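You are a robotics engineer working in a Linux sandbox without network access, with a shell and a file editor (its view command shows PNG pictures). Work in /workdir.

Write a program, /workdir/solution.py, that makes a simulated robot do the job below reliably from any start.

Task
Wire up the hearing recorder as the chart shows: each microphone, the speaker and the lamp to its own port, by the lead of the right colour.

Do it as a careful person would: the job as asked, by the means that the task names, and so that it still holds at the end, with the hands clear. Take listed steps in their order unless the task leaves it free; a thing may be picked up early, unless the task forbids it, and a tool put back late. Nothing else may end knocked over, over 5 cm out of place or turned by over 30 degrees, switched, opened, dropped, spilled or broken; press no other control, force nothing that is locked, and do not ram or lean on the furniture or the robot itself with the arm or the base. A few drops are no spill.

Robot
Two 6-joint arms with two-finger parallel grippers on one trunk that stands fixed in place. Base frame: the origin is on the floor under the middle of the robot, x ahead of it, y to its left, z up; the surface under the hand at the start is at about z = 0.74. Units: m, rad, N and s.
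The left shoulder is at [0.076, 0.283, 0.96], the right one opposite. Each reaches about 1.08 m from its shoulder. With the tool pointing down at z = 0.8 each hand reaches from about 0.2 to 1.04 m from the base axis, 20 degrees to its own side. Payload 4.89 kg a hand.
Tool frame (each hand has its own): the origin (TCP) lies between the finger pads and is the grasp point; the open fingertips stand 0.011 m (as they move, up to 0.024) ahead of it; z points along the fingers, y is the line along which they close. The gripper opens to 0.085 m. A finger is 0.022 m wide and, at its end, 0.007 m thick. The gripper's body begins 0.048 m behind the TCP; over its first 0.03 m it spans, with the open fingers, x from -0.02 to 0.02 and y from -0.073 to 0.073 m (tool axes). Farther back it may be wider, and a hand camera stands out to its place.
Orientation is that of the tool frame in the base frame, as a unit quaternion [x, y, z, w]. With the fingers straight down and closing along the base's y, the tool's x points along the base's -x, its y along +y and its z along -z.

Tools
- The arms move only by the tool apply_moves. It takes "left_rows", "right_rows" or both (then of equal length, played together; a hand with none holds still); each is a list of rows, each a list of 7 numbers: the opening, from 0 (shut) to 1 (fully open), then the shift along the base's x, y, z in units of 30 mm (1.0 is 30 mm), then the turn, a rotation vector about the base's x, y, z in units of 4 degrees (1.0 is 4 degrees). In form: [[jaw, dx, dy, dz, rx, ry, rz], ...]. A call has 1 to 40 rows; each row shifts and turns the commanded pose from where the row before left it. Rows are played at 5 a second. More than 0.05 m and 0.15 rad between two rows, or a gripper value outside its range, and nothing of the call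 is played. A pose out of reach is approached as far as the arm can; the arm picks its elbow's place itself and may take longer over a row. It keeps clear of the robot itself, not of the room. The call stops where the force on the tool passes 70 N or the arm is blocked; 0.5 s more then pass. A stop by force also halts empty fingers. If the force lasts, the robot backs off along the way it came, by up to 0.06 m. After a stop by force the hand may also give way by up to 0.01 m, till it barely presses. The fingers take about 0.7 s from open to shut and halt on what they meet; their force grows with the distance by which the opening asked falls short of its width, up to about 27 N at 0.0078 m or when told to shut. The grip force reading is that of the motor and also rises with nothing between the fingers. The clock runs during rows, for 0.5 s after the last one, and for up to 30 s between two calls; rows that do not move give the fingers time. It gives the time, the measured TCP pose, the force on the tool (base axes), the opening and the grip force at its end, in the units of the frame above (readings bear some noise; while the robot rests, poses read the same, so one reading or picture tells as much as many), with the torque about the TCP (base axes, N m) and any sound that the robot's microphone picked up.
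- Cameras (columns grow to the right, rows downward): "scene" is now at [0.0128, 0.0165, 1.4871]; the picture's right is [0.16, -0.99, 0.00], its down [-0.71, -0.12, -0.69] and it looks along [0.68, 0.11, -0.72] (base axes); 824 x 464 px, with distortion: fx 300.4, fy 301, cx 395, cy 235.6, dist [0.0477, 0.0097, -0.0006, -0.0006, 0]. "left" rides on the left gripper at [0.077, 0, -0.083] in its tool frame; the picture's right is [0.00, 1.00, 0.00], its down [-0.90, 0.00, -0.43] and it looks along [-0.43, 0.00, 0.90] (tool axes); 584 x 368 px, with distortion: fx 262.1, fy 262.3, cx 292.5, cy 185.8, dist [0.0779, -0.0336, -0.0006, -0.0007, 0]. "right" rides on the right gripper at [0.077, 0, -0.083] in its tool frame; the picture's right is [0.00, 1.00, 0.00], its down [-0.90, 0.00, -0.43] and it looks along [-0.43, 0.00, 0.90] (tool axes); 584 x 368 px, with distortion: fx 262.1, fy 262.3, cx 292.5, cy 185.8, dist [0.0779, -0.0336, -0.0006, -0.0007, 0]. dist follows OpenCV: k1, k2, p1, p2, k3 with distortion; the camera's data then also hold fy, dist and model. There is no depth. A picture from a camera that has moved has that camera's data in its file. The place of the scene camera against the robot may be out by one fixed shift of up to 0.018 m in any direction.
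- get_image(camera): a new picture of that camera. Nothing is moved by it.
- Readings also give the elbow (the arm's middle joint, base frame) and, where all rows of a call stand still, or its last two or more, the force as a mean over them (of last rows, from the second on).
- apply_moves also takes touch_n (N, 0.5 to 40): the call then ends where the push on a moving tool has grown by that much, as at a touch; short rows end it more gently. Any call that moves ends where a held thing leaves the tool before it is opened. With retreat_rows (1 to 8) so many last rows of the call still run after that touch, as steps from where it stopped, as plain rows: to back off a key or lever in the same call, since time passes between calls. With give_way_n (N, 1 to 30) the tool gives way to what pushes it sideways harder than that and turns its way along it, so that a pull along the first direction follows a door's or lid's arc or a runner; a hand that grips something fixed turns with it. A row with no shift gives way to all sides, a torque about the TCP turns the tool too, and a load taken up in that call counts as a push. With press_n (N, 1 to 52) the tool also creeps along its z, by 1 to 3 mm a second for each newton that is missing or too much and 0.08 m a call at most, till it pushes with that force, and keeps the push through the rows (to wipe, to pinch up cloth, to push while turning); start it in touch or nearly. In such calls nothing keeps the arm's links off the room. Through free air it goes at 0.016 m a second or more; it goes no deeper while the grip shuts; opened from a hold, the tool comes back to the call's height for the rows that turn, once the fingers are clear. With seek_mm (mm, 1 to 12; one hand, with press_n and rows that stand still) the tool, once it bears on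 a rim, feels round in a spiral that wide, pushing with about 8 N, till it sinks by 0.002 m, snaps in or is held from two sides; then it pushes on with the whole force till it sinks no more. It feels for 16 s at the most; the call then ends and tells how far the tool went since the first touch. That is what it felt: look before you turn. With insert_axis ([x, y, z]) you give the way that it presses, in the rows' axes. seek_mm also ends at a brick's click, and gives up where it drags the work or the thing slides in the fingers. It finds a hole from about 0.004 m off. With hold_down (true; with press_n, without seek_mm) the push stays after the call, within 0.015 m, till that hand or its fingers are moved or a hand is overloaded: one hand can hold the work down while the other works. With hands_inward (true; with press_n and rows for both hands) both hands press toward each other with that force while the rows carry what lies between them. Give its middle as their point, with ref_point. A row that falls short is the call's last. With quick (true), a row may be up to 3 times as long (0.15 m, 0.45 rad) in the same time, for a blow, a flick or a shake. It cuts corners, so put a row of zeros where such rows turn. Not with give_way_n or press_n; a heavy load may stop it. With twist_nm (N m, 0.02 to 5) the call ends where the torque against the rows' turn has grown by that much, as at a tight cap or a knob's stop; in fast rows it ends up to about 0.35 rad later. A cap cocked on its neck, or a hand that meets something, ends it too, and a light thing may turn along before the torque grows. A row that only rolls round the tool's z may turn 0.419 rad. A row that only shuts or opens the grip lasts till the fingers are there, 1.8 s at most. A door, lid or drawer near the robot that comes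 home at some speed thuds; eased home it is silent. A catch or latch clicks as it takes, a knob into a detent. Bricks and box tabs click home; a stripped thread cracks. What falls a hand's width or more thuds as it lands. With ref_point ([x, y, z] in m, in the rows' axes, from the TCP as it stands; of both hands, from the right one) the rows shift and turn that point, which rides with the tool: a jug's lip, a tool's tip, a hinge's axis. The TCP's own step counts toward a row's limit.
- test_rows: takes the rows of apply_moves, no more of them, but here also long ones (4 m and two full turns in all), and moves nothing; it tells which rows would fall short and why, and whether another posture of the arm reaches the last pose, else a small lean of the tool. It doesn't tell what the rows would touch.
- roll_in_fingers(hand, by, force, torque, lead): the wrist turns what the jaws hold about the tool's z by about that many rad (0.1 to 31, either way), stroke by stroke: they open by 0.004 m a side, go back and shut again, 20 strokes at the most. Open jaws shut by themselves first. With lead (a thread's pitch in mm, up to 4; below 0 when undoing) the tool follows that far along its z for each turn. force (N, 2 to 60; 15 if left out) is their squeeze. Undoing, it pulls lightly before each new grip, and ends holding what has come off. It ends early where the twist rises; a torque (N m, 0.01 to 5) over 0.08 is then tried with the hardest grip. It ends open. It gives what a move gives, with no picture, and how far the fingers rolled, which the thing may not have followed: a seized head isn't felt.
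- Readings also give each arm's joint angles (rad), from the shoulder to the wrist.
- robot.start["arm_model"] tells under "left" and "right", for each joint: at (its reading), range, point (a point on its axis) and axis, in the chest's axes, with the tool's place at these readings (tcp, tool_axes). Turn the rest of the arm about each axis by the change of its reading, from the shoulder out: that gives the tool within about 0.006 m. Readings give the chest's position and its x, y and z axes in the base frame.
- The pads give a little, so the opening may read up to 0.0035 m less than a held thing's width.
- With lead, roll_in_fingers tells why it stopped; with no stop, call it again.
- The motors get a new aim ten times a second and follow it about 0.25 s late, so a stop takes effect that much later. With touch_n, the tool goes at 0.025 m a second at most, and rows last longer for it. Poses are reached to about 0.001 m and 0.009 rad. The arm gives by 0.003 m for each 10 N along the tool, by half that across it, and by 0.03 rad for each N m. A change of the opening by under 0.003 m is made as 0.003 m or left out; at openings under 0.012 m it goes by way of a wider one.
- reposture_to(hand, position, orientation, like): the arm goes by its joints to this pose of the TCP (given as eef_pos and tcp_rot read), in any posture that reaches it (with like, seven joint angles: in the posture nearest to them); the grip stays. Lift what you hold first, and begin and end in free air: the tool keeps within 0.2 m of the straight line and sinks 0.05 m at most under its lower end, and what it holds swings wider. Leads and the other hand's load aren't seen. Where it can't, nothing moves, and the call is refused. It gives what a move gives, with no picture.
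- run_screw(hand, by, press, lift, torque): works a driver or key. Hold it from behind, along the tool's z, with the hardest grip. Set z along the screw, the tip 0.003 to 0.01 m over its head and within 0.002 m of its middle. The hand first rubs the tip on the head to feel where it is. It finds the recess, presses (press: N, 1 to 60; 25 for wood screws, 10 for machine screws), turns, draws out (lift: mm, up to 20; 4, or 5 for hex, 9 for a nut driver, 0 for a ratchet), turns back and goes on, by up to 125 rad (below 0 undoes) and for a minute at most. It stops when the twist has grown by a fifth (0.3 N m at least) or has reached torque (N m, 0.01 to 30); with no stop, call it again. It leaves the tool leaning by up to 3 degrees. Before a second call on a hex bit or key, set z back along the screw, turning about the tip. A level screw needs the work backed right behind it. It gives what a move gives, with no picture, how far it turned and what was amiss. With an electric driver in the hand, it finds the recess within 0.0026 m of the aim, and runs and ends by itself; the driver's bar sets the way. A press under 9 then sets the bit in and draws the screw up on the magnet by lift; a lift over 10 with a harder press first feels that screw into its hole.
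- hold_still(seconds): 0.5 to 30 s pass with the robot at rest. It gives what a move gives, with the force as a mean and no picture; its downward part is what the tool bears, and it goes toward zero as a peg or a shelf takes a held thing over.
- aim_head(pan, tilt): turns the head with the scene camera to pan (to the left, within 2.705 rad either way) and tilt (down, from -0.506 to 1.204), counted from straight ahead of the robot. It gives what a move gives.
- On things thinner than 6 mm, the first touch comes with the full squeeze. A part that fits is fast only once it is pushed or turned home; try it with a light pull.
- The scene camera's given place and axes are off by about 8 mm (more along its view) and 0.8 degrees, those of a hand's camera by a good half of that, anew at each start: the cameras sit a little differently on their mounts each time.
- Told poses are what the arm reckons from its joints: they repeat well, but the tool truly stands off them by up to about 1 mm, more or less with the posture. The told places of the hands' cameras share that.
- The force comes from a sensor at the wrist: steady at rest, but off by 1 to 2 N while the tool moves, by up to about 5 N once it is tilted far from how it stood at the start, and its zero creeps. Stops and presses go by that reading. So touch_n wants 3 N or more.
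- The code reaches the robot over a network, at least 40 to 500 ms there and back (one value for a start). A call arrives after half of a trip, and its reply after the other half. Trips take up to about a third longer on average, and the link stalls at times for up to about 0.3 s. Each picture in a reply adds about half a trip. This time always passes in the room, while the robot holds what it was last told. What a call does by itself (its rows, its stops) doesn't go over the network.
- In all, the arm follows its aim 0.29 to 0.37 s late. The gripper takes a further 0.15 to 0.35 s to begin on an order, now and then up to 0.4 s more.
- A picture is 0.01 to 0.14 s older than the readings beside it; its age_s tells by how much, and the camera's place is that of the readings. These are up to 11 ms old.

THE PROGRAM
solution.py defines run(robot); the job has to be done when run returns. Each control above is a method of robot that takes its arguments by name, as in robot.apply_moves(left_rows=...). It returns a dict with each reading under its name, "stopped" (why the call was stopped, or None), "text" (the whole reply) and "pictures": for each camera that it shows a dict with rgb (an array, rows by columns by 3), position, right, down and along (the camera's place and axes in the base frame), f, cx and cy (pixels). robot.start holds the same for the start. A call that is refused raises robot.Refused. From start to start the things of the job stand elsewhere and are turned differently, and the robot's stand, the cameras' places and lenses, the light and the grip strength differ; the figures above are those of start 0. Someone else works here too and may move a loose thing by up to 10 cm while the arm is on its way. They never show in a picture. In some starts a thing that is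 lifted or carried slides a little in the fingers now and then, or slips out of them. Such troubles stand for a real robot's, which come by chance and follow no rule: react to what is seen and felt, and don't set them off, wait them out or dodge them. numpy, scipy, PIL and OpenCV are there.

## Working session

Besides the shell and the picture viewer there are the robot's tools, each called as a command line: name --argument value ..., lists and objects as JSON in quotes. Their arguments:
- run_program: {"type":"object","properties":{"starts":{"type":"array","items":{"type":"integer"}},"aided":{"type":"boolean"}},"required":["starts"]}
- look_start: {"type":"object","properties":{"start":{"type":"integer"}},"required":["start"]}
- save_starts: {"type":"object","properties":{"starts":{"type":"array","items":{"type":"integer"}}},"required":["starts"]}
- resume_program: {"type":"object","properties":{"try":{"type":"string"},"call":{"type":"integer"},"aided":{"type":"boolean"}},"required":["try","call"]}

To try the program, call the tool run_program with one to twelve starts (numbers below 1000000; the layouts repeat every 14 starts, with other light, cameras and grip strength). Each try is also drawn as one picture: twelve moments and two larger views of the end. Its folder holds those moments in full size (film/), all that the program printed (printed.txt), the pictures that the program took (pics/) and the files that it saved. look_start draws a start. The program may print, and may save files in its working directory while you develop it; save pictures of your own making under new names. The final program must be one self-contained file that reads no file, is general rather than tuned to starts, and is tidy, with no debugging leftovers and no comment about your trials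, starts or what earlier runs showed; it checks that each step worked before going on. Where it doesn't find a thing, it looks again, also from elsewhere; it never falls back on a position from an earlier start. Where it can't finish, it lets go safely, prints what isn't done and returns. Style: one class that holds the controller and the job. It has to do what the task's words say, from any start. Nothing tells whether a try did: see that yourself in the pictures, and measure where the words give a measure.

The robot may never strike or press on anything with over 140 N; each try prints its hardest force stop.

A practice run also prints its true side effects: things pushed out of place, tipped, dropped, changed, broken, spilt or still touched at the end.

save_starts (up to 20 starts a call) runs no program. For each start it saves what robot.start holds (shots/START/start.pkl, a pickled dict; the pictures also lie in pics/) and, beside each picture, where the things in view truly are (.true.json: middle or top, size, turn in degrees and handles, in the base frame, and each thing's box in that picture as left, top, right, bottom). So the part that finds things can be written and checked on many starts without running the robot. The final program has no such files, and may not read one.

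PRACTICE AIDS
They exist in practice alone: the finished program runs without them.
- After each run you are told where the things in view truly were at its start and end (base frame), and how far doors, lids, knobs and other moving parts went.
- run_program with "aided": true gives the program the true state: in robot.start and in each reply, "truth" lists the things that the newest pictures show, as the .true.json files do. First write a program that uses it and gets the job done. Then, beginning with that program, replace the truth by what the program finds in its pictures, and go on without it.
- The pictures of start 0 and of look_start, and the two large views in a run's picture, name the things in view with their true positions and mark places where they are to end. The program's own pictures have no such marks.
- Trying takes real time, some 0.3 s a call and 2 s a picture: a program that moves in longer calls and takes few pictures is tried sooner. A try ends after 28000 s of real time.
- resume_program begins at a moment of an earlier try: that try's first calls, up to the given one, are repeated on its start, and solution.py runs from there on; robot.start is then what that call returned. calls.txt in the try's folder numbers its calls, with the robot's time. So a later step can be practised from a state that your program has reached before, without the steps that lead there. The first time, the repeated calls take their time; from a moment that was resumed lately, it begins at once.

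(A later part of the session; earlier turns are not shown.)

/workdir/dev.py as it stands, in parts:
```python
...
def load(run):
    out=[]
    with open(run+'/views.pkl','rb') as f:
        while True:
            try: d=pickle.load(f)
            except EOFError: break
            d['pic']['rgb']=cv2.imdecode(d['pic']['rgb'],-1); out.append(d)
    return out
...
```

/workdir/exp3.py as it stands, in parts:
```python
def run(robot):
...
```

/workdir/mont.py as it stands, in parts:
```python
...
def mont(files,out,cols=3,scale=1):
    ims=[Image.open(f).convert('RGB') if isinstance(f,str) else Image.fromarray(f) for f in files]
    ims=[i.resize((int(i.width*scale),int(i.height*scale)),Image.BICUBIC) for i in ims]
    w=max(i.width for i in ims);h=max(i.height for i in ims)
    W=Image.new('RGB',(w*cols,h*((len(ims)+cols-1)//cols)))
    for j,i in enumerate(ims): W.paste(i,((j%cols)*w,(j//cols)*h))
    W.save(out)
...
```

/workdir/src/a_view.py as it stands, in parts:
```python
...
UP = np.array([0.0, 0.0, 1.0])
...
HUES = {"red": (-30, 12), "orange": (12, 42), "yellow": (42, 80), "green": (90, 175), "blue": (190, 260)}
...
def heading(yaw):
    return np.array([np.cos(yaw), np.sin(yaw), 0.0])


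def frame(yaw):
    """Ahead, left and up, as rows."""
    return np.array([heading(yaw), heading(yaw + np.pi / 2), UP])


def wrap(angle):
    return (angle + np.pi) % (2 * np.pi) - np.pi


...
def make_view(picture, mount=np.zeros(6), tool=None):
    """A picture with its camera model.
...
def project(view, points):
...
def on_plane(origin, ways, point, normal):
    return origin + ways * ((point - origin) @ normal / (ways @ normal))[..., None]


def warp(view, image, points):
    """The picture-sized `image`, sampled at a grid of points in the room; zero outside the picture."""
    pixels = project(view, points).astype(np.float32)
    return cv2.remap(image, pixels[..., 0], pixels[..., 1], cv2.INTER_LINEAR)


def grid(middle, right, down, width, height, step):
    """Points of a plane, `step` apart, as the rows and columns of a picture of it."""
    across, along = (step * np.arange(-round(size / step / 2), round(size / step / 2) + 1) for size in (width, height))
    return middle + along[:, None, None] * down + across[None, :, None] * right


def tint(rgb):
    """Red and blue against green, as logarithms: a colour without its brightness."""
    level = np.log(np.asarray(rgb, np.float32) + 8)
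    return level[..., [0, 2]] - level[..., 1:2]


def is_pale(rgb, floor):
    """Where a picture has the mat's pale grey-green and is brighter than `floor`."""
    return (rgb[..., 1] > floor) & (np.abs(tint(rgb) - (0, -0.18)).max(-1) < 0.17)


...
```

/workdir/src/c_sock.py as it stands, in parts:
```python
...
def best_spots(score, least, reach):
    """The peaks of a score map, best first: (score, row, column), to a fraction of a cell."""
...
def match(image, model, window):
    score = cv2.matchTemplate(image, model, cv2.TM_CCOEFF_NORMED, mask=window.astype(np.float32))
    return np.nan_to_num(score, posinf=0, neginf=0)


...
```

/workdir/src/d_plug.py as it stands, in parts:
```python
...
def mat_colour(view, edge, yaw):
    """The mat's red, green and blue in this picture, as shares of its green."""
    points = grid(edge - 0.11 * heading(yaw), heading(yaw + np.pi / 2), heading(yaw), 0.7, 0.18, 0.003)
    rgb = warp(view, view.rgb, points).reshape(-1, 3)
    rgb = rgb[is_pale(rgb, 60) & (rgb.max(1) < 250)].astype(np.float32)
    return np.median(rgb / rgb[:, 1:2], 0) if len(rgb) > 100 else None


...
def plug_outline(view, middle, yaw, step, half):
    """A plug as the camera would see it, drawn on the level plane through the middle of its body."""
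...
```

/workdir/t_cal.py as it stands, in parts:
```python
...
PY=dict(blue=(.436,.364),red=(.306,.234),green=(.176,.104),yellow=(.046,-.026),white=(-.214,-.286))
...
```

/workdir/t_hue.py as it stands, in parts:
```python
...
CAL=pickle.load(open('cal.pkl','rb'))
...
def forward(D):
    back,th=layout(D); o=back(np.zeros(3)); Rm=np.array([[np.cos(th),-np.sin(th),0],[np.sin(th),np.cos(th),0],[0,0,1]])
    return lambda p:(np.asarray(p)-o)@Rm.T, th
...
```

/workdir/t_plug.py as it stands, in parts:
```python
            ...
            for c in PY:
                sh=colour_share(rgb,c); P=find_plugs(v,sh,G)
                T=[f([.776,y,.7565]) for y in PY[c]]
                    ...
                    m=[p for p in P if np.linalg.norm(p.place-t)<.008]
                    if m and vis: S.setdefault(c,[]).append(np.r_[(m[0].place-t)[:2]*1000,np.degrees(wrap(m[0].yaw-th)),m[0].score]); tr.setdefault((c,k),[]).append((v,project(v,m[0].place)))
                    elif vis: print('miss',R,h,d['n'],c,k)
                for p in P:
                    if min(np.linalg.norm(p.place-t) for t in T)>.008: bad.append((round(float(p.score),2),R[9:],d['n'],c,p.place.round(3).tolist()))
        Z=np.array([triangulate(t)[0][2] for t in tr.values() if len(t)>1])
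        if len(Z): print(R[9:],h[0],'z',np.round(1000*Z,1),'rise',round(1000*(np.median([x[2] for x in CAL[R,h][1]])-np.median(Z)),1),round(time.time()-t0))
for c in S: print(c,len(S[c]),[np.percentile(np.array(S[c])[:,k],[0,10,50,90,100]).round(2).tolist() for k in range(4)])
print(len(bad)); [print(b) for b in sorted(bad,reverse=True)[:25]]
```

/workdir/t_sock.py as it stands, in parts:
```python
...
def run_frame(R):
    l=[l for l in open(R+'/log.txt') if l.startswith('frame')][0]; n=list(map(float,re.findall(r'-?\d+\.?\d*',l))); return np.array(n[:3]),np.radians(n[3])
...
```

View /workdir/v/a.png

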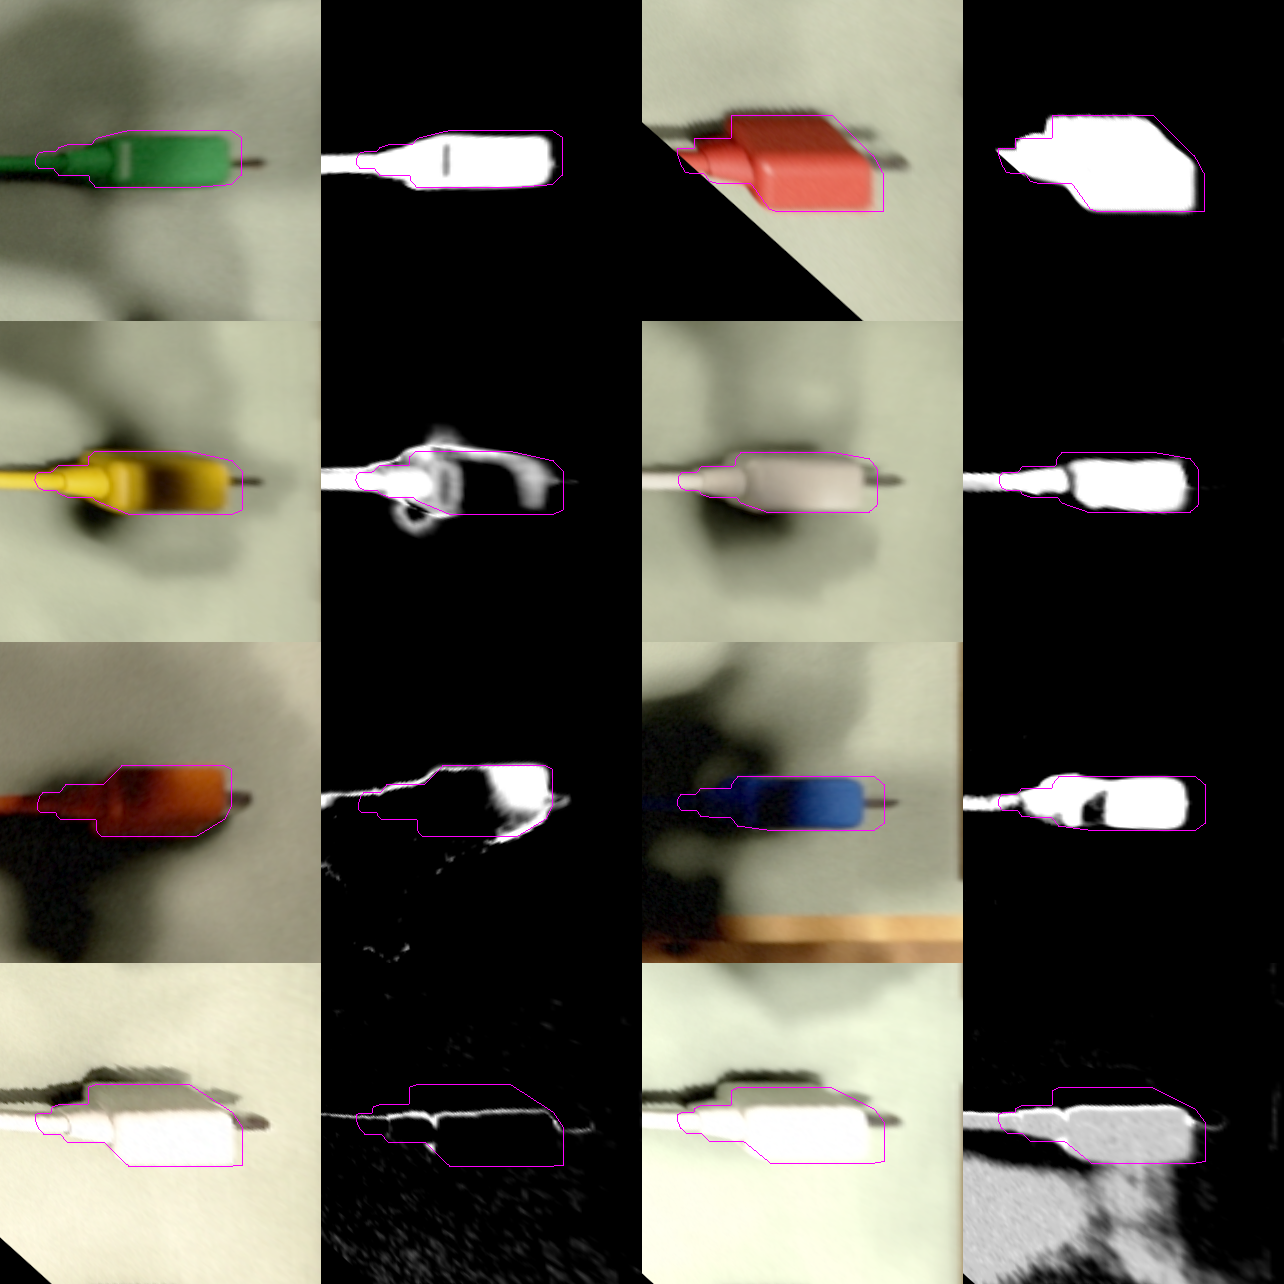

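```bash
cd /workdir && cat > t_hue2.py <<'E'
from t_hue import *
S={}
for R in RUNS:
    D=load(R); f,th=forward(D); e,yaw=run_frame(R)
    for d in D:
      if d['tag'] in('station','over'):
        h=d['cam'];v=make_view(d['pic'],CAL[R,h][0],d['tool'])
        rgb=cv2.GaussianBlur(v.rgb.astype(np.float32),(0,0),.8)/mat_colour(v,e,yaw)
        for c in ('red','orange','yellow'):
            for y in PY[c]:
                t=f([.7752,y,.7565]); q=project(v,t)
                if (q<30).any() or (q>[554,338]).any(): continue
                m=plug_outline(v,t,th,.001,40)>.9
                x=warp(v,rgb,grid(t,heading(0),heading(np.pi/2),.08,.08,.001))[m]
                x=x[np.ptp(x,axis=1)>.35*(x.max(1)+10)]
                if len(x)<20: print('few',R,d['n'],c); continue
                x=x[x.max(1)>=np.percentile(x.max(1),70)].mean(0)
                hue=cv2.cvtColor(x[None,None],cv2.COLOR_RGB2HSV)[0,0,0]
                S.setdefault((d['tag'],c),[]).append([(hue+60)%360-60,x.max()])
for k in S:
    A=np.array(S[k]); print(k,len(A),np.percentile(A[:,0],[0,2,10,50,90,98,100]).round(), A[A[:,0].argsort()[:4],1].round())
E
python t_hue2.py
```

```text
('over', 'red') 22 [-1. -1. -1.  0.  2.  2.  2.] [242. 235. 241. 240.]
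('over', 'yellow') 34 [45. 45. 45. 46. 51. 53. 54.] [232. 267. 238. 237.]
('over', 'orange') 22 [22. 22. 22. 23. 29. 37. 37.] [245. 244. 241. 243.]
('station', 'red') 90 [-1. -1. -0.  2.  3.  3.  3.] [236. 214. 252. 256.]
('station', 'yellow') 110 [42. 42. 43. 46. 48. 55. 55.] [121. 119. 140. 114.]
('station', 'orange') 88 [16. 20. 22. 24. 27. 36. 37.] [103. 107. 114. 139.]
```

```bash
cd /workdir && cat > src/d_plug.py <<'E'


# Plugs

def ramp(value, low, high):
    return np.clip((value - low) / (high - low), 0, 1).astype(np.float32)


def hue_of(rgb):
    return cv2.cvtColor(np.float32(rgb).reshape(-1, 1, 3), cv2.COLOR_RGB2HSV)[..., 0].reshape(rgb.shape[:-1])


def hue_gap(hue, colour):
    return np.abs((hue - HUES[colour] + 180) % 360 - 180)


def vividness(rgb):
    return np.ptp(rgb, axis=-1) / (rgb.max(-1) + 10)


def balanced(view, edge, yaw):
    """The picture, smoothed, with its colours scaled so that the mat is grey."""
    points = grid(edge - 0.11 * heading(yaw), heading(yaw + np.pi / 2), heading(yaw), 0.7, 0.18, 0.003)
    mat = warp(view, view.rgb, points).reshape(-1, 3)
    mat = mat[is_pale(mat, 60) & (mat.max(1) < 250)].astype(np.float32)
    gains = np.median(mat / mat[:, 1:2], 0) if len(mat) > 100 else 1
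    return cv2.GaussianBlur(view.rgb.astype(np.float32), (0, 0), 0.8) / gains


def colour_share(rgb, colour):
    """How far, from 0 to 1, each pixel may belong to a lead of this colour, in light or in shade."""
    vivid = vividness(rgb)
    if colour != "white":
        return ramp(hue_gap(hue_of(rgb), colour), 35, 25) * ramp(vivid, 0.2, 0.5)
    blue = np.where(vivid < 0.25, tint(rgb)[..., 1], 0)
    around = (cv2.medianBlur(np.uint8(np.clip(128 + 400 * blue, 0, 255)), 91) - 128.0) / 400
    return ramp(blue - around, 0.015, 0.06) * ramp(vivid, 0.25, 0.18) * ramp(rgb[..., 2], 30, 60)


def colour_name(rgb):
    """The lead colour of a set of pixels, by the brightest ones that aren't overexposed."""
    rgb = rgb[(vividness(rgb) > 0.35) & (rgb.max(1) < 250)]
    if len(rgb) < 20:
        return "white"
    hue = hue_of(rgb[rgb.max(1) >= np.percentile(rgb.max(1), 60)].mean(0))
    return min(HUES, key=lambda colour: hue_gap(hue, colour))


def plug_outline(view, middle, yaw, step, half):
    """A plug as the camera would see it, drawn on the level plane through the middle of its body."""
    canvas = np.zeros((2 * half + 1, 2 * half + 1), np.uint8)
    signs = np.array(list(itertools.product((-1, 1), repeat=3)))
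    for along, length, radius in PLUG_PARTS:
        sizes = np.array([length / 2, radius, radius]) - 0.2 * radius * (1 - np.eye(3))
        corners = middle + ((signs[:, None] * sizes).reshape(-1, 3) + (along, 0, 0)) @ frame(yaw)
        cells = (on_plane(view.position, corners - view.position, middle, UP) - middle)[:, :2] / step + half
        cv2.fillConvexPoly(canvas, cv2.convexHull(np.round(16 * cells).astype(np.int32)), 1, cv2.LINE_8, 4)
    return cv2.GaussianBlur(canvas.astype(np.float32), (0, 0), 0.8)


def fit_plug(view, share, middle, yaws, step, reach):
    """The plug near `middle` that best explains the colour map `share`, or None."""
    half = round(0.044 / step)
    patch = warp(view, share, grid(middle, heading(0), heading(np.pi / 2), *[2 * (half * step + reach)] * 2, step))
    rim = cv2.getStructuringElement(cv2.MORPH_ELLIPSE, (2 * round(0.005 / step) + 1,) * 2)
    fits = []
    for yaw in yaws:
        model = plug_outline(view, middle, yaw, step, half)
        score = match(patch, model, cv2.dilate(model, rim) > 0.5)
        for value, row, column in best_spots(score, 0.3, 3)[:1]:
            place = middle + step * np.array([column - len(score) // 2, row - len(score) // 2, 0])
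            covered = np.sum(patch[round(row):, round(column):][:len(model), :len(model)] * model) / model.sum()
            fits.append(SimpleNamespace(place=place, yaw=wrap(yaw), score=value * min(1, covered / 0.5), view=view))
    return max(fits, key=lambda fit: fit.score, default=None)


def find_plugs(view, rgb, colour, points):
    """The plugs of this colour that lie within the level grid `points` (cells of 1 mm), best first."""
    share = colour_share(rgb, colour)
    plan = warp(view, share, points)
    thick = cv2.GaussianBlur(plan, (0, 0), 4) - cv2.GaussianBlur(plan, (0, 0), 10)
    plugs = []
    for _, row, column in best_spots(thick, 0.17, 21)[:8]:
        plug = fit_plug(view, share, points[round(row), round(column)], np.radians(np.arange(0, 360, 12)), 0.001, 0.012)
        if plug and plug.score > 0.5:
            plug = fit_plug(view, share, plug.place, plug.yaw + np.radians(np.arange(-10, 11, 2)), 0.0005, 0.003)
        if plug and plug.score > 0.5 and all(np.linalg.norm(plug.place - other.place) > 0.012 for other in plugs):
            body = warp(view, rgb, grid(plug.place, heading(0), heading(np.pi / 2), 0.088, 0.088, 0.001))
            if colour_name(body[plug_outline(view, plug.place, plug.yaw, 0.001, 44) > 0.8]) == colour:
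                plugs.append(plug)
    return sorted(plugs, key=lambda plug: -plug.score)
E
python - <<'E'
import re
s=open('/workdir/src/a_view.py').read()
s=re.sub(r'HUES = .*\nPLUG_PARTS = .*\n','''HUES = {"red": 0, "orange": 24, "yellow": 48, "green": 135, "blue": 218}
PLUG_PARTS = ((0, 0.024, 0.0063), (-0.018, 0.013, 0.0036), (-0.030, 0.012, 0.002))
''',s)
open('/workdir/src/a_view.py','w').write(s)
s=open('/workdir/t_plug.py').read()
s=s.replace("cv2.GaussianBlur(v.rgb.astype(np.float32),(0,0),.8)/mat_colour(v,e,yaw)","balanced(v,e,yaw)").replace("sh=colour_share(rgb,c); P=find_plugs(v,sh,G)","P=find_plugs(v,rgb,c,G)").replace(".776,y",".7755,y").replace("print('miss',R,h,d['n'],c,k)","miss.append(f\"{R[14:]}/{d['n']}/{c}{k}\")").replace("bad=[]","bad=[];miss=[]").replace("f([.72,","f([.715,").replace("[:25]","[:12]")
s=s.replace("print(R[9:],h[0],'z',np.round(1000*Z,1),'rise',round(1000*(np.median([x[2] for x in CAL[R,h][1]])-np.median(Z)),1),round(time.time()-t0))","print(R[14:],h[0],round(Z.std()*1000,1),round(1000*(np.median([x[2] for x in CAL[R,h][1]])-np.median(Z)),1),end=' | ')")
s+="print(len(miss),miss[:40])\n"
open('/workdir/t_plug.py','w').write(s)
E
python t_plug.py station > o1.txt & python t_plug.py over > o2.txt; wait; cat o1.txt o2.txt
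```

```text
0 l 0.5 19.6 | 0 r 1.9 19.6 | 14 l 0.4 19.7 | 14 r 1.5 19.9 | 16 l 0.5 19.6 | 16 r 1.6 20.1 | 17 l 0.9 19.7 | 17 r 2.0 20.2 | 19 l 0.4 20.0 | 19 r 1.4 19.2 | 35 l 0.7 20.2 | 35 r 1.5 20.3 | 41 l 0.5 19.7 | 41 r 1.9 20.2 | 50 l 0.5 19.8 | 50 r 1.4 19.7 | 52 l 0.8 19.4 | 52 r 1.3 19.7 | 54 l 0.3 20.0 | 54 r 2.0 20.2 | 57 l 0.6 19.5 | 57 r 1.6 19.8 | blue 55 [[-3.02, -1.81, -0.56, 0.53, 0.87], [-1.34, -0.71, -0.05, 0.91, 1.61], [-2.31, -2.0, 0.0, 2.0, 13.44], [0.66, 0.87, 0.9, 0.93, 0.95]]
red 63 [[-7.4, -2.61, -0.71, 0.43, 0.95], [-2.33, -1.05, 0.12, 1.28, 3.28], [-168.56, -2.0, 0.0, 3.51, 168.0], [0.62, 0.76, 0.91, 0.92, 0.93]]
green 105 [[-3.42, -2.33, -0.84, 0.09, 0.86], [-1.92, -0.84, 0.02, 0.89, 2.21], [-4.31, -2.0, 0.0, 2.0, 5.92], [0.76, 0.85, 0.87, 0.91, 0.94]]
yellow 95 [[-7.77, -2.5, -0.34, 0.71, 1.76], [-4.11, -0.91, 0.11, 1.29, 2.75], [-180.0, -14.0, -0.08, 1.48, 13.65], [0.57, 0.64, 0.9, 0.92, 0.94]]
white 53 [[-5.13, -0.57, 0.6, 1.69, 5.76], [-2.56, -1.95, -0.06, 2.37, 4.88], [-4.0, -2.35, -0.08, 1.94, 7.92], [0.66, 0.68, 0.78, 0.9, 0.94]]
orange 57 [[-4.21, -1.96, -0.4, 0.83, 1.67], [-1.95, -1.0, 0.0, 0.89, 2.14], [-14.0, -2.03, 0.0, 2.0, 169.51], [0.6, 0.86, 0.9, 0.91, 0.95]]
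107
(0.74, 'start54', 17, 'white', [0.794, -0.228, 0.756])
(0.74, 'start41', 20, 'yellow', [0.833, -0.178, 0.756])
(0.72, 'start52', 15, 'orange', [0.815, -0.209, 0.756])
(0.71, 'start57', 12, 'white', [0.788, -0.054, 0.756])
(0.7, 'start50', 19, 'orange', [0.765, -0.082, 0.756])
(0.7, 'start17', 12, 'white', [0.786, -0.052, 0.756])
(0.69, 'start57', 8, 'red', [0.767, 0.235, 0.756])
(0.69, 'start54', 20, 'white', [0.783, 0.196, 0.756])
(0.69, 'start54', 17, 'white', [0.799, -0.051, 0.756])
(0.69, 'start52', 12, 'yellow', [0.818, -0.078, 0.756])
(0.69, 'start16', 20, 'yellow', [0.765, 0.025, 0.756])
(0.69, 'start16', 19, 'orange', [0.768, -0.032, 0.756])
19 ['0/17/yellow1', '16/17/yellow1', '16/19/orange0', '16/20/yellow1', '19/18/yellow0', '35/17/yellow1', '41/18/yellow0', '41/20/yellow1', '50/17/yellow1', '50/19/orange0', '50/20/yellow1', '52/12/yellow1', '52/15/orange1', '54/15/orange1', '54/17/white0', '57/15/white1', '57/17/yellow1', '57/19/orange0', '57/20/yellow1']
blue 21 [[-1.09, 0.15, 0.56, 1.31, 1.74], [-1.37, -0.7, 0.03, 0.98, 1.68], [-0.56, -0.08, 1.69, 2.0, 2.0], [0.89, 0.9, 0.91, 0.91, 0.92]]
red 22 [[-1.37, -0.33, 0.48, 0.98, 1.47], [-1.2, -0.75, -0.24, 0.56, 1.12], [-0.56, -0.49, 0.0, 0.0, 1.65], [0.91, 0.92, 0.93, 0.94, 0.94]]
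green 21 [[-1.78, -0.57, 0.2, 0.9, 0.95], [-1.22, -1.15, -0.29, 0.54, 0.82], [-2.56, -2.35, -2.0, 0.0, 0.0], [0.83, 0.83, 0.86, 0.86, 0.87]]
white 19 [[-0.03, 0.68, 1.87, 3.26, 4.05], [-2.84, -2.42, -1.61, -0.81, -0.17], [-4.0, -2.5, -2.0, -1.71, -0.35], [0.81, 0.82, 0.89, 0.92, 0.93]]
orange 13 [[-7.69, -7.61, -2.36, 0.52, 1.47], [-1.03, -0.93, -0.15, 0.21, 0.46], [-180.0, -180.0, -0.35, 1.32, 176.0], [0.67, 0.76, 0.91, 0.92, 0.92]]
yellow 4 [[-6.59, -4.91, -0.89, -0.09, 0.21], [-2.07, -2.06, -1.71, -0.77, -0.51], [-178.35, -124.84, 0.0, 0.0, 0.0], [0.64, 0.64, 0.66, 0.82, 0.88]]
46
(0.77, 'start57', 4, 'orange', [0.767, -0.156, 0.756])
(0.77, 'start54', 4, 'white', [0.685, -0.116, 0.756])
(0.76, 'start35', 4, 'orange', [0.767, -0.135, 0.756])
(0.75, 'start50', 4, 'orange', [0.767, -0.085, 0.756])
(0.75, 'start14', 4, 'yellow', [0.767, -0.028, 0.756])
(0.75, 'start0', 4, 'orange', [0.767, -0.085, 0.756])
(0.74, 'start41', 4, 'orange', [0.835, -0.237, 0.756])
(0.72, 'start57', 4, 'orange', [0.766, -0.085, 0.756])
(0.72, 'start50', 4, 'orange', [0.767, -0.156, 0.756])
(0.72, 'start35', 4, 'yellow', [0.766, -0.077, 0.756])
(0.71, 'start54', 4, 'white', [0.789, 0.068, 0.756])
(0.71, 'start52', 4, 'yellow', [0.818, -0.08, 0.756])
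26 ['0/4/yellow1', '0/4/orange0', '14/4/yellow1', '16/4/yellow0', '16/4/yellow1', '35/4/yellow0', '35/4/yellow1', '35/4/orange0', '41/4/yellow1', '41/4/orange0', '50/4/yellow0', '50/4/yellow1', '50/4/orange0', '50/4/orange1', '52/4/yellow0', '52/4/yellow1', '54/4/yellow0', '54/4/yellow1', '54/4/white0', '54/4/white1', '54/4/orange0', '54/4/orange1', '57/4/yellow0', '57/4/yellow1', '57/4/orange0', '57/4/orange1']
```

```bash
cd /workdir && python - <<'E'
s=open('/workdir/src/d_plug.py').read()
i=s.index('def find_plugs')
s=s[:i]+'''def pin_contrast(view, plug):
    """How much darker than the ground on both its sides the pin shows, from 0 to 1."""
    ahead, left, _ = frame(plug.yaw)
    patch = warp(view, view.rgb.mean(-1, dtype=np.float32), grid(plug.place + 0.02 * ahead, left, ahead, 0.02, 0.012, 0.0005))
    patch = cv2.blur(patch, (3, 4)) + 5
    return float(np.max(1 - patch[:, 10:-10] / np.minimum(patch[:, :-20], patch[:, 20:])))


def find_plugs(view, rgb, colour, points):
    """The plugs of this colour that lie within the level grid `points` (cells of 1 mm), best first."""
    share = colour_share(rgb, colour)
    plan = warp(view, share, points)
    thick = cv2.GaussianBlur(plan, (0, 0), 4) - cv2.GaussianBlur(plan, (0, 0), 10)
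    spots = [points[round(row), round(column)] for _, row, column in best_spots(thick, 0.17, 21)]
    spots = [spot for spot in spots if colour_name(warp(view, rgb, grid(spot, *frame(0)[:2], 0.024, 0.024, 0.001))) == colour]
    plugs = []
    for spot in spots[:12]:
        plug = fit_plug(view, share, spot, np.radians(np.arange(0, 360, 12)), 0.001, 0.012)
        if plug and plug.score > 0.5:
            plug = fit_plug(view, share, plug.place, plug.yaw + np.radians(np.arange(-10, 11, 2)), 0.0005, 0.003)
        if plug and plug.score > 0.5 and np.linalg.norm(points - plug.place, axis=-1).min() < 0.002:
            plug.pin = pin_contrast(view, plug)
            plugs.append(plug)
    plugs.sort(key=lambda plug: -plug.score)
    return [plug for rank, plug in enumerate(plugs)
            if all(np.linalg.norm(plug.place - better.place) > 0.018 for better in plugs[:rank])]
'''
open('/workdir/src/d_plug.py','w').write(s)
s=open('/workdir/t_plug.py').read()
s=s.replace("m[0].score]","m[0].score,m[0].pin]").replace("range(4)","range(5)").replace("round(float(p.score),2),","round(float(p.score),2),round(p.pin,2),").replace("[0,10,50,90,100]","[0,10,50,100]")
open('/workdir/t_plug.py','w').write(s)
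E
python t_plug.py station > o1.txt & python t_plug.py over > o2.txt; wait; cat o1.txt o2.txt
```

```text
Traceback (most recent call last):
  File "/workdir/t_plug.py", line 16, in <module>
    P=find_plugs(v,rgb,c,G)
  File "<string>", line 91, in find_plugs
  File "<string>", line 42, in colour_name
ValueError: operands could not be broadcast together with shapes (25,25) (25,3) 
Traceback (most recent call last):
  File "/workdir/t_plug.py", line 16, in <module>
    P=find_plugs(v,rgb,c,G)
  File "<string>", line 91, in find_plugs
  File "<string>", line 42, in colour_name
ValueError: operands could not be broadcast together with shapes (25,25) (25,3) 
```

```bash
cd /workdir && sed -i 's/(rgb.max(1) < 250)\]$/(rgb.max(-1) < 250)]/' src/d_plug.py && grep -n "250" src/d_plug.py; python t_plug.py station > o1.txt & python t_plug.py over > o2.txt; wait; tail -n +1 o1.txt o2.txt | sed 's/^.*| //'
```

```text
25:    mat = mat[is_pale(mat, 60) & (mat.max(1) < 250)].astype(np.float32)
42:    rgb = rgb[(vividness(rgb) > 0.35) & (rgb.max(-1) < 250)]
==> o1.txt <==
blue 55 [[-4.11, -1.87, -0.59, 0.88], [-1.59, -0.71, -0.05, 1.61], [-176.56, -2.0, 0.0, 3.65], [0.7, 0.87, 0.9, 0.95], [0.47, 0.56, 0.64, 0.93]]
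red 63 [[-7.4, -1.88, -0.67, 0.94], [-2.33, -1.05, 0.12, 2.4], [-180.0, -2.07, 0.0, 168.0], [0.71, 0.81, 0.91, 0.93], [0.37, 0.47, 0.57, 0.88]]
green 105 [[-3.42, -2.33, -0.84, 0.86], [-1.92, -0.84, 0.03, 2.21], [-4.31, -2.0, 0.0, 5.92], [0.76, 0.85, 0.87, 0.94], [0.55, 0.61, 0.69, 0.87]]
yellow 105 [[-7.87, -3.2, -0.72, 1.76], [-4.11, -1.13, 0.11, 2.75], [-180.0, -2.0, 0.0, 179.92], [0.63, 0.78, 0.9, 0.94], [0.22, 0.61, 0.69, 0.94]]
white 53 [[-5.13, -0.57, 0.6, 5.76], [-2.56, -1.95, -0.06, 4.88], [-4.0, -2.35, -0.08, 7.92], [0.66, 0.68, 0.78, 0.94], [0.03, 0.55, 0.61, 0.82]]
orange 61 [[-6.61, -1.97, -0.37, 1.67], [-1.95, -0.91, 0.01, 2.14], [-180.0, -2.08, 0.0, 177.69], [0.76, 0.86, 0.9, 0.95], [0.48, 0.53, 0.63, 0.93]]
86
(0.74, 0.67, 'start16', 18, 'red', [0.77, -0.033, 0.756])
(0.74, 0.01, 'start54', 17, 'white', [0.794, -0.228, 0.756])
(0.73, 0.0, 'start54', 16, 'white', [0.785, -0.127, 0.756])
(0.72, 0.4, 'start14', 18, 'red', [0.772, -0.083, 0.756])
(0.71, 0.02, 'start57', 12, 'white', [0.788, -0.054, 0.756])
(0.7, 0.02, 'start17', 12, 'white', [0.786, -0.052, 0.756])
(0.69, 0.0, 'start54', 20, 'white', [0.783, 0.196, 0.756])
(0.68, 0.57, 'start57', 15, 'white', [0.757, -0.285, 0.756])
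(0.67, 0.81, 'start41', 10, 'red', [0.833, 0.152, 0.756])
(0.67, 0.78, 'start54', 20, 'red', [0.773, 0.23, 0.756])
(0.67, 0.0, 'start54', 17, 'white', [0.795, -0.004, 0.756])
(0.66, 0.86, 'start52', 18, 'orange', [0.816, -0.208, 0.756])
5 ['50/20/yellow1', '54/15/orange1', '54/17/white0', '57/15/white1', '57/20/yellow1']

==> o2.txt <==
blue 21 [[-1.09, 0.15, 0.56, 1.95], [-1.37, -0.7, 0.03, 1.68], [-0.56, -0.08, 1.69, 2.0], [0.89, 0.9, 0.91, 0.92], [0.32, 0.43, 0.52, 0.58]]
red 22 [[-1.37, -0.33, 0.47, 1.47], [-1.2, -0.75, -0.25, 1.12], [-0.56, -0.49, 0.0, 1.65], [0.91, 0.92, 0.93, 0.94], [0.35, 0.37, 0.47, 0.6]]
green 21 [[-1.78, -0.57, 0.2, 0.95], [-1.22, -1.15, -0.29, 0.82], [-2.56, -2.35, -2.0, 0.0], [0.83, 0.83, 0.86, 0.87], [0.41, 0.43, 0.57, 0.66]]
yellow 17 [[-2.45, -1.49, -0.8, 1.33], [-2.07, -2.0, -0.89, 0.1], [-0.49, 0.0, 1.44, 2.0], [0.64, 0.66, 0.84, 0.9], [0.41, 0.42, 0.45, 0.59]]
white 19 [[-0.03, 0.68, 1.87, 4.05], [-2.84, -2.42, -1.61, -0.17], [-4.0, -2.5, -2.0, -0.35], [0.81, 0.82, 0.89, 0.93], [0.35, 0.4, 0.47, 0.65]]
orange 19 [[-2.86, -1.78, -1.29, 1.47], [-1.06, -0.86, -0.25, 0.46], [-0.56, -0.5, 0.0, 1.65], [0.8, 0.85, 0.91, 0.94], [0.43, 0.47, 0.55, 0.66]]
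30
(0.77, 0.0, 'start54', 4, 'white', [0.685, -0.116, 0.756])
(0.72, 0.46, 'start57', 4, 'orange', [0.766, -0.085, 0.756])
(0.71, 0.01, 'start54', 4, 'white', [0.789, 0.068, 0.756])
(0.69, -0.02, 'start54', 4, 'white', [0.687, -0.137, 0.756])
(0.67, 0.62, 'start57', 4, 'yellow', [0.765, -0.028, 0.756])
(0.65, 0.01, 'start54', 4, 'white', [0.747, -0.138, 0.756])
(0.64, 0.39, 'start17', 4, 'white', [0.737, -0.065, 0.756])
(0.64, 0.03, 'start54', 4, 'white', [0.792, -0.19, 0.756])
(0.64, 0.02, 'start41', 4, 'white', [0.801, -0.219, 0.756])
(0.63, 0.04, 'start50', 1, 'orange', [0.638, 0.477, 0.756])
(0.63, 0.01, 'start54', 4, 'white', [0.791, 0.0, 0.756])
(0.61, 0.16, 'start17', 1, 'white', [0.783, 0.135, 0.756])
7 ['54/4/yellow1', '54/4/white0', '54/4/white1', '54/4/orange0', '54/4/orange1', '57/4/yellow1', '57/4/orange0']
```

```bash
cd /workdir && python - <<'E'
s=open('/workdir/src/d_plug.py').read()
i=s.index('def colour_name'); j=s.index('def plug_outline')
s=s[:i]+'''def lit_hue(rgb):
    """The hue of the brightest coloured pixels, or None if few are coloured."""
    rgb = rgb[vividness(rgb) > 0.35]
    if len(rgb) < 20:
        return None
    lit = rgb[rgb.max(1) >= np.percentile(rgb.max(1), 60)]
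    return float(hue_of(lit.mean(0)) - 9 * np.mean(lit[:, 0] > 250))  # clipped red shifts orange toward yellow


def colour_name(rgb):
    hue = lit_hue(rgb)
    return "white" if hue is None else min(HUES, key=lambda colour: hue_gap(hue, colour))


'''+s[j:]
s=s.replace("0.001, 0.012)","0.001, 0.02)")
s=s.replace('''            plug.pin = pin_contrast(view, plug)
            plugs.append(plug)''','''            plug.pin = pin_contrast(view, plug)
            if plug.pin > 0.15: plugs.append(plug)''')
open('/workdir/src/d_plug.py','w').write(s)
E
python t_plug.py station > o1.txt & python t_plug.py over > o2.txt; wait; tail -n +1 o1.txt o2.txt | sed 's/^.*| //'
```

```text
==> o1.txt <==
blue 55 [[-3.27, -1.77, -0.61, 0.88], [-1.64, -0.71, -0.03, 1.61], [-2.31, -0.56, 0.0, 3.65], [0.81, 0.88, 0.9, 0.95], [0.47, 0.56, 0.64, 0.89]]
red 63 [[-3.31, -1.76, -0.62, 0.94], [-2.33, -1.05, 0.12, 2.4], [-14.0, -2.0, 0.0, 9.44], [0.78, 0.86, 0.91, 0.93], [0.37, 0.47, 0.56, 0.88]]
green 105 [[-3.59, -2.31, -0.84, 1.03], [-1.92, -0.84, 0.03, 2.21], [-4.31, -2.0, 0.0, 5.92], [0.76, 0.85, 0.87, 0.94], [0.55, 0.61, 0.7, 0.87]]
yellow 107 [[-4.26, -2.16, -0.56, 1.76], [-3.66, -1.12, 0.21, 2.75], [-4.0, -2.0, 0.0, 15.44], [0.63, 0.82, 0.9, 0.94], [0.41, 0.62, 0.69, 0.83]]
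white 54 [[-5.13, -0.56, 0.52, 2.49], [-2.56, -1.94, -0.04, 2.74], [-4.0, -2.35, -0.08, 3.65], [0.67, 0.68, 0.78, 0.94], [0.41, 0.56, 0.62, 0.82]]
orange 62 [[-3.0, -1.88, -0.44, 1.67], [-3.12, -1.11, 0.0, 2.12], [-8.49, -0.56, 0.0, 11.69], [0.72, 0.86, 0.9, 0.95], [0.43, 0.53, 0.63, 0.74]]
24
(0.91, 0.73, 'start14', 18, 'red', [0.776, -0.084, 0.756])
(0.9, 0.65, 'start16', 18, 'red', [0.775, -0.034, 0.756])
(0.7, 0.41, 'start54', 17, 'white', [0.799, -0.051, 0.756])
(0.68, 0.18, 'start54', 20, 'white', [0.808, -0.01, 0.756])
(0.63, 0.18, 'start50', 16, 'orange', [0.767, -0.323, 0.756])
(0.6, 0.41, 'start54', 19, 'white', [0.803, -0.065, 0.756])
(0.58, 0.36, 'start17', 7, 'orange', [0.737, 0.484, 0.756])
(0.58, 0.32, 'start57', 7, 'orange', [0.728, 0.487, 0.756])
(0.58, 0.24, 'start35', 7, 'orange', [0.752, 0.432, 0.756])
(0.57, 0.53, 'start19', 7, 'orange', [0.809, 0.424, 0.756])
(0.57, 0.17, 'start52', 7, 'orange', [0.834, 0.419, 0.756])
(0.56, 0.3, 'start41', 15, 'orange', [0.815, -0.476, 0.756])
1 ['54/17/white0']

==> o2.txt <==
blue 21 [[-1.09, 0.15, 0.56, 1.95], [-1.37, -0.7, 0.03, 1.69], [-0.56, -0.08, 1.69, 2.0], [0.89, 0.9, 0.91, 0.92], [0.32, 0.43, 0.52, 0.58]]
red 22 [[-1.37, -0.33, 0.47, 1.47], [-1.2, -0.75, -0.25, 1.12], [-0.56, -0.49, 0.0, 1.65], [0.91, 0.92, 0.93, 0.94], [0.35, 0.37, 0.47, 0.6]]
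green 21 [[-1.78, -0.57, 0.14, 0.95], [-1.25, -1.15, -0.29, 0.81], [-2.56, -2.35, -2.0, 0.0], [0.83, 0.83, 0.86, 0.87], [0.41, 0.43, 0.57, 0.66]]
yellow 19 [[-2.44, -1.68, -0.86, 1.33], [-2.13, -2.07, -1.0, 0.1], [-0.49, 0.0, 0.0, 2.0], [0.59, 0.65, 0.83, 0.9], [0.42, 0.42, 0.46, 0.59]]
white 19 [[-0.03, 0.68, 1.87, 4.05], [-2.84, -2.42, -1.61, -0.17], [-4.0, -2.5, -2.0, -0.35], [0.81, 0.82, 0.89, 0.93], [0.35, 0.4, 0.47, 0.65]]
orange 20 [[-2.86, -1.82, -1.33, 1.45], [-1.06, -0.86, -0.26, 0.44], [-0.56, -0.5, 0.0, 1.65], [0.8, 0.85, 0.91, 0.94], [0.43, 0.47, 0.55, 0.66]]
4
(0.64, 0.39, 'start17', 4, 'white', [0.737, -0.065, 0.756])
(0.61, 0.17, 'start17', 1, 'white', [0.783, 0.135, 0.756])
(0.58, 0.42, 'start52', 1, 'red', [0.755, 0.257, 0.756])
(0.52, 0.47, 'start54', 1, 'red', [0.655, 0.306, 0.756])
4 ['54/4/white0', '54/4/white1', '54/4/orange0', '54/4/orange1']
```

```bash
cd /workdir && python - <<'E'
s=open('/workdir/src/d_plug.py').read()
s=s.replace('''    return float(hue_of(lit.mean(0)) - 9 * np.mean(lit[:, 0] > 250))  # clipped red shifts orange toward yellow
''','''    shaded, clipped = ramp(lit.mean(0).max(), 140, 70), np.mean(lit[:, 0] > 250)
    return float(hue_of(lit.mean(0)) + 8 * shaded - 9 * clipped)  # shade reddens a warm colour, overexposure yellows it
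''')
open('/workdir/src/d_plug.py','w').write(s)
E
cat > src/e_chart.py <<'E'


# The chart and the labels

def runs(flags, gap=0):
    """(start, stop) of each run of true values; runs up to `gap` apart count as one."""
    marked = np.flatnonzero(flags)
    return [(run[0], run[-1] + 1) for run in np.split(marked, 1 + np.flatnonzero(np.diff(marked) > gap + 1)) if len(run)]


def word_print(patch, gap):
    """The light word in the middle of a dark patch, cut to its outline and scaled to a fixed size, or None."""
    ground, ink = np.percentile(patch, [20, 98])
    if ink < 1.12 * ground + 5:
        return None
    patch = (patch - ground) / (ink - ground)
    middle = patch.shape[1] // 2
    lines = runs((patch[:, middle // 2:-middle // 2] > 0.5).mean(1) > 0.08)
    top, bottom = max(lines, key=np.diff, default=(0, 0))
    words = [(a, b) for a, b in runs((patch[top:bottom] > 0.5).sum(0) > 2, gap) if a < middle < b]
    if not words:
        return None
    word = cv2.resize(np.float32(patch[top:bottom, slice(*words[0])]), (72, 16), interpolation=cv2.INTER_AREA)
    word = cv2.GaussianBlur(word, (0, 0), 0.9)
    word = word - cv2.GaussianBlur(word, (0, 0), 5)
    return ((word - word.mean()) / np.linalg.norm(word - word.mean())).ravel()


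def read_label(view, socket, yaw):
    """The print of the word over a socket, or None."""
    points = grid(socket + 0.0165 * UP, heading(yaw - np.pi / 2), -UP, 0.062, 0.0125, 0.0002)
    patch = warp(view, view.rgb.mean(-1, dtype=np.float32) + 1, points)
    return word_print(patch, 26) if patch.min() >= 1 else None


def find_sheet(view, edge, yaw):
    """The white sheet that stands behind the devices: its corners (clockwise from top left) on an upright plane."""
    step = 0.001
    points = grid(edge + 0.2 * heading(yaw) + 0.06 * UP, heading(yaw - np.pi / 2), -UP, 0.9, 0.5, step)
    white = warp(view, view.rgb.min(-1), points)
    white = cv2.morphologyEx(np.uint8(white > 0.7 * np.percentile(white[white > 0], 97)), cv2.MORPH_OPEN, np.ones((3, 3)))
    outlines = cv2.findContours(white, cv2.RETR_EXTERNAL, cv2.CHAIN_APPROX_NONE)[0]
    outline = max(outlines, key=cv2.contourArea, default=None)
    if outline is None or cv2.contourArea(outline) < 8000:
        return None
    hull = cv2.approxPolyDP(cv2.convexHull(outline, clockwise=False), 1.5, True)[:, 0]
    spans = np.roll(hull, -1, 0) - hull
    sides = []
    for way in ((0, -1), (1, 0), (0, 1), (-1, 0)):
        first = np.argmax(spans @ way * (spans @ way > 0.8 * np.linalg.norm(spans, axis=1)))
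        sides.append(np.cross([*hull[first], 1.0], [*(hull[first] + spans[first]), 1.0]))
    corners = np.cross(sides, np.roll(sides, -1, 0))
    if not corners[:, 2].all():
        return None
    return points[0, 0] + step * (corners[:, :2] / corners[:, 2:]) @ [heading(yaw - np.pi / 2), -UP]


def flatten_sheet(view, corners, width=720, height=720):
    """The sheet seen square on, scaled so that its paper is white (255)."""
    square = np.float32([(0, 0), (width, 0), (width, height), (0, height)])
    plane = np.array([corners[1] - corners[0], corners[3] - corners[0]])
    onto = cv2.getPerspectiveTransform(square, np.float32((corners - corners[0]) @ np.linalg.pinv(plane)))
    cells = cv2.perspectiveTransform(np.float32(np.dstack(np.meshgrid(range(width), range(height)))), onto)
    sheet = warp(view, view.rgb.astype(np.float32), corners[0] + cells @ plane)
    return 255 * sheet / np.percentile(sheet.reshape(-1, 3), 75, axis=0)


def read_chart(sheet):
    """The chart's rows, each a lead drawn between two boxed words: (print, print, hue or None for white)."""
    grey = sheet.mean(-1)
    boxed = cv2.morphologyEx(np.uint8((grey < 215) & (vividness(sheet) < 0.25)), cv2.MORPH_OPEN, np.ones((3, 3)))
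    boxed[:, :6] = boxed[:, -6:] = 0
    columns = runs(boxed[len(grey) // 6:-len(grey) // 5].mean(0) > 0.4, 20)
    columns = [(a, b) for a, b in columns if b - a > 80]
    if len(columns) != 2:
        return []
    (left, inner), (outer, right) = columns
    share = boxed[:, left:inner].mean(1)
    rows = []
    for top, bottom in runs(share > 0.25):
        if bottom - top > 45 and share[top:bottom].max() > 0.9:
            words = [word_print(grey[top + 7:bottom - 7, a + 5:b - 5], 60) for a, b in columns]
            rows.append((*words, lit_hue(sheet[top:bottom, inner + 5:outer - 5].reshape(-1, 3))))
    return rows
E
cat > t_chart.py <<'E'
from t_hue import *
P=[];W=[]
for R in RUNS:
    D=load(R); e,yaw=run_frame(R)
    for d in D:
      if d['tag']=='chart':
        h=d['cam'];v=make_view(d['pic'],CAL[R,h][0],d['tool'])
        c=find_sheet(v,e,yaw)
        if c is None: print(R,d['n'],None); continue
        s=flatten_sheet(v,c); rows=read_chart(s)
        print(R[14:],d['n'],len(rows),sum(w is None for r in rows for w in r[:2]),[r[2] and round(r[2]) for r in rows],end=' | ')
        if h=='right': P.append(cv2.resize(np.clip(s,0,255).astype(np.uint8),(280,280),interpolation=cv2.INTER_AREA))
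    print()
mont(P,'v/a.png',6,1)
E
rm -f v/a.png; python t_chart.py
```

```text
0 13 1 0 [36] | 0 14 3 0 [39, None, 20] | 0 21 3 0 [40, None, 24] | 0 22 5 0 [327, 124, 44, None, 21] | 
14 13 4 0 [7, 53, None, 22] | 14 14 6 0 [7, 221, 128, 44, None, 21] | 14 21 4 0 [6, 223, 45, 22] | 14 22 5 0 [6, 222, 44, None, 21] | 
16 13 1 0 [32] | 16 14 5 0 [8, 222, 44, None, 20] | 16 21 1 0 [33] | 16 22 4 0 [329, 44, None, 20] | 
17 13 4 0 [8, 48, None, 21] | 17 14 4 0 [336, 47, None, 22] | 17 21 6 0 [7, 222, 115, 50, None, 26] | 17 22 6 0 [5, 221, 115, 51, 33, 26] | 
19 13 0 0 [] | 19 14 6 0 [7, 221, 126, 44, 47, 21] | 19 21 3 0 [337, 46, 21] | 19 22 4 0 [328, 44, None, 20] | 
35 13 5 0 [333, 124, 44, None, 21] | 35 14 6 0 [8, 222, 124, 44, None, 21] | 35 21 4 0 [341, 46, None, 20] | 35 22 4 0 [321, 44, None, 21] | 
41 13 5 0 [8, 222, 122, 47, 20] | 41 14 4 2 [124, 46, None, None] | 41 21 4 0 [338, 44, None, 21] | 41 22 2 0 [8, 35] | 
50 13 1 0 [31] | 50 14 6 0 [7, 220, 127, 44, None, 21] | 50 21 1 0 [34] | 50 22 1 0 [32] | 
52 13 4 0 [8, 51, None, 21] | 52 14 3 0 [8, 221, 32] | 52 21 4 0 [339, 44, None, 20] | 52 22 6 0 [8, 221, 126, 44, None, 20] | 
54 13 0 0 [] | 54 14 3 0 [38, None, 21] | 54 21 4 0 [5, 51, None, 38] | 54 22 6 0 [4, 219, 124, 51, None, 33] | 
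57 13 1 0 [31] | 57 14 4 0 [338, 44, None, 22] | 57 21 1 0 [33] | 57 22 6 0 [8, 221, 123, 44, None, 21] | 
```

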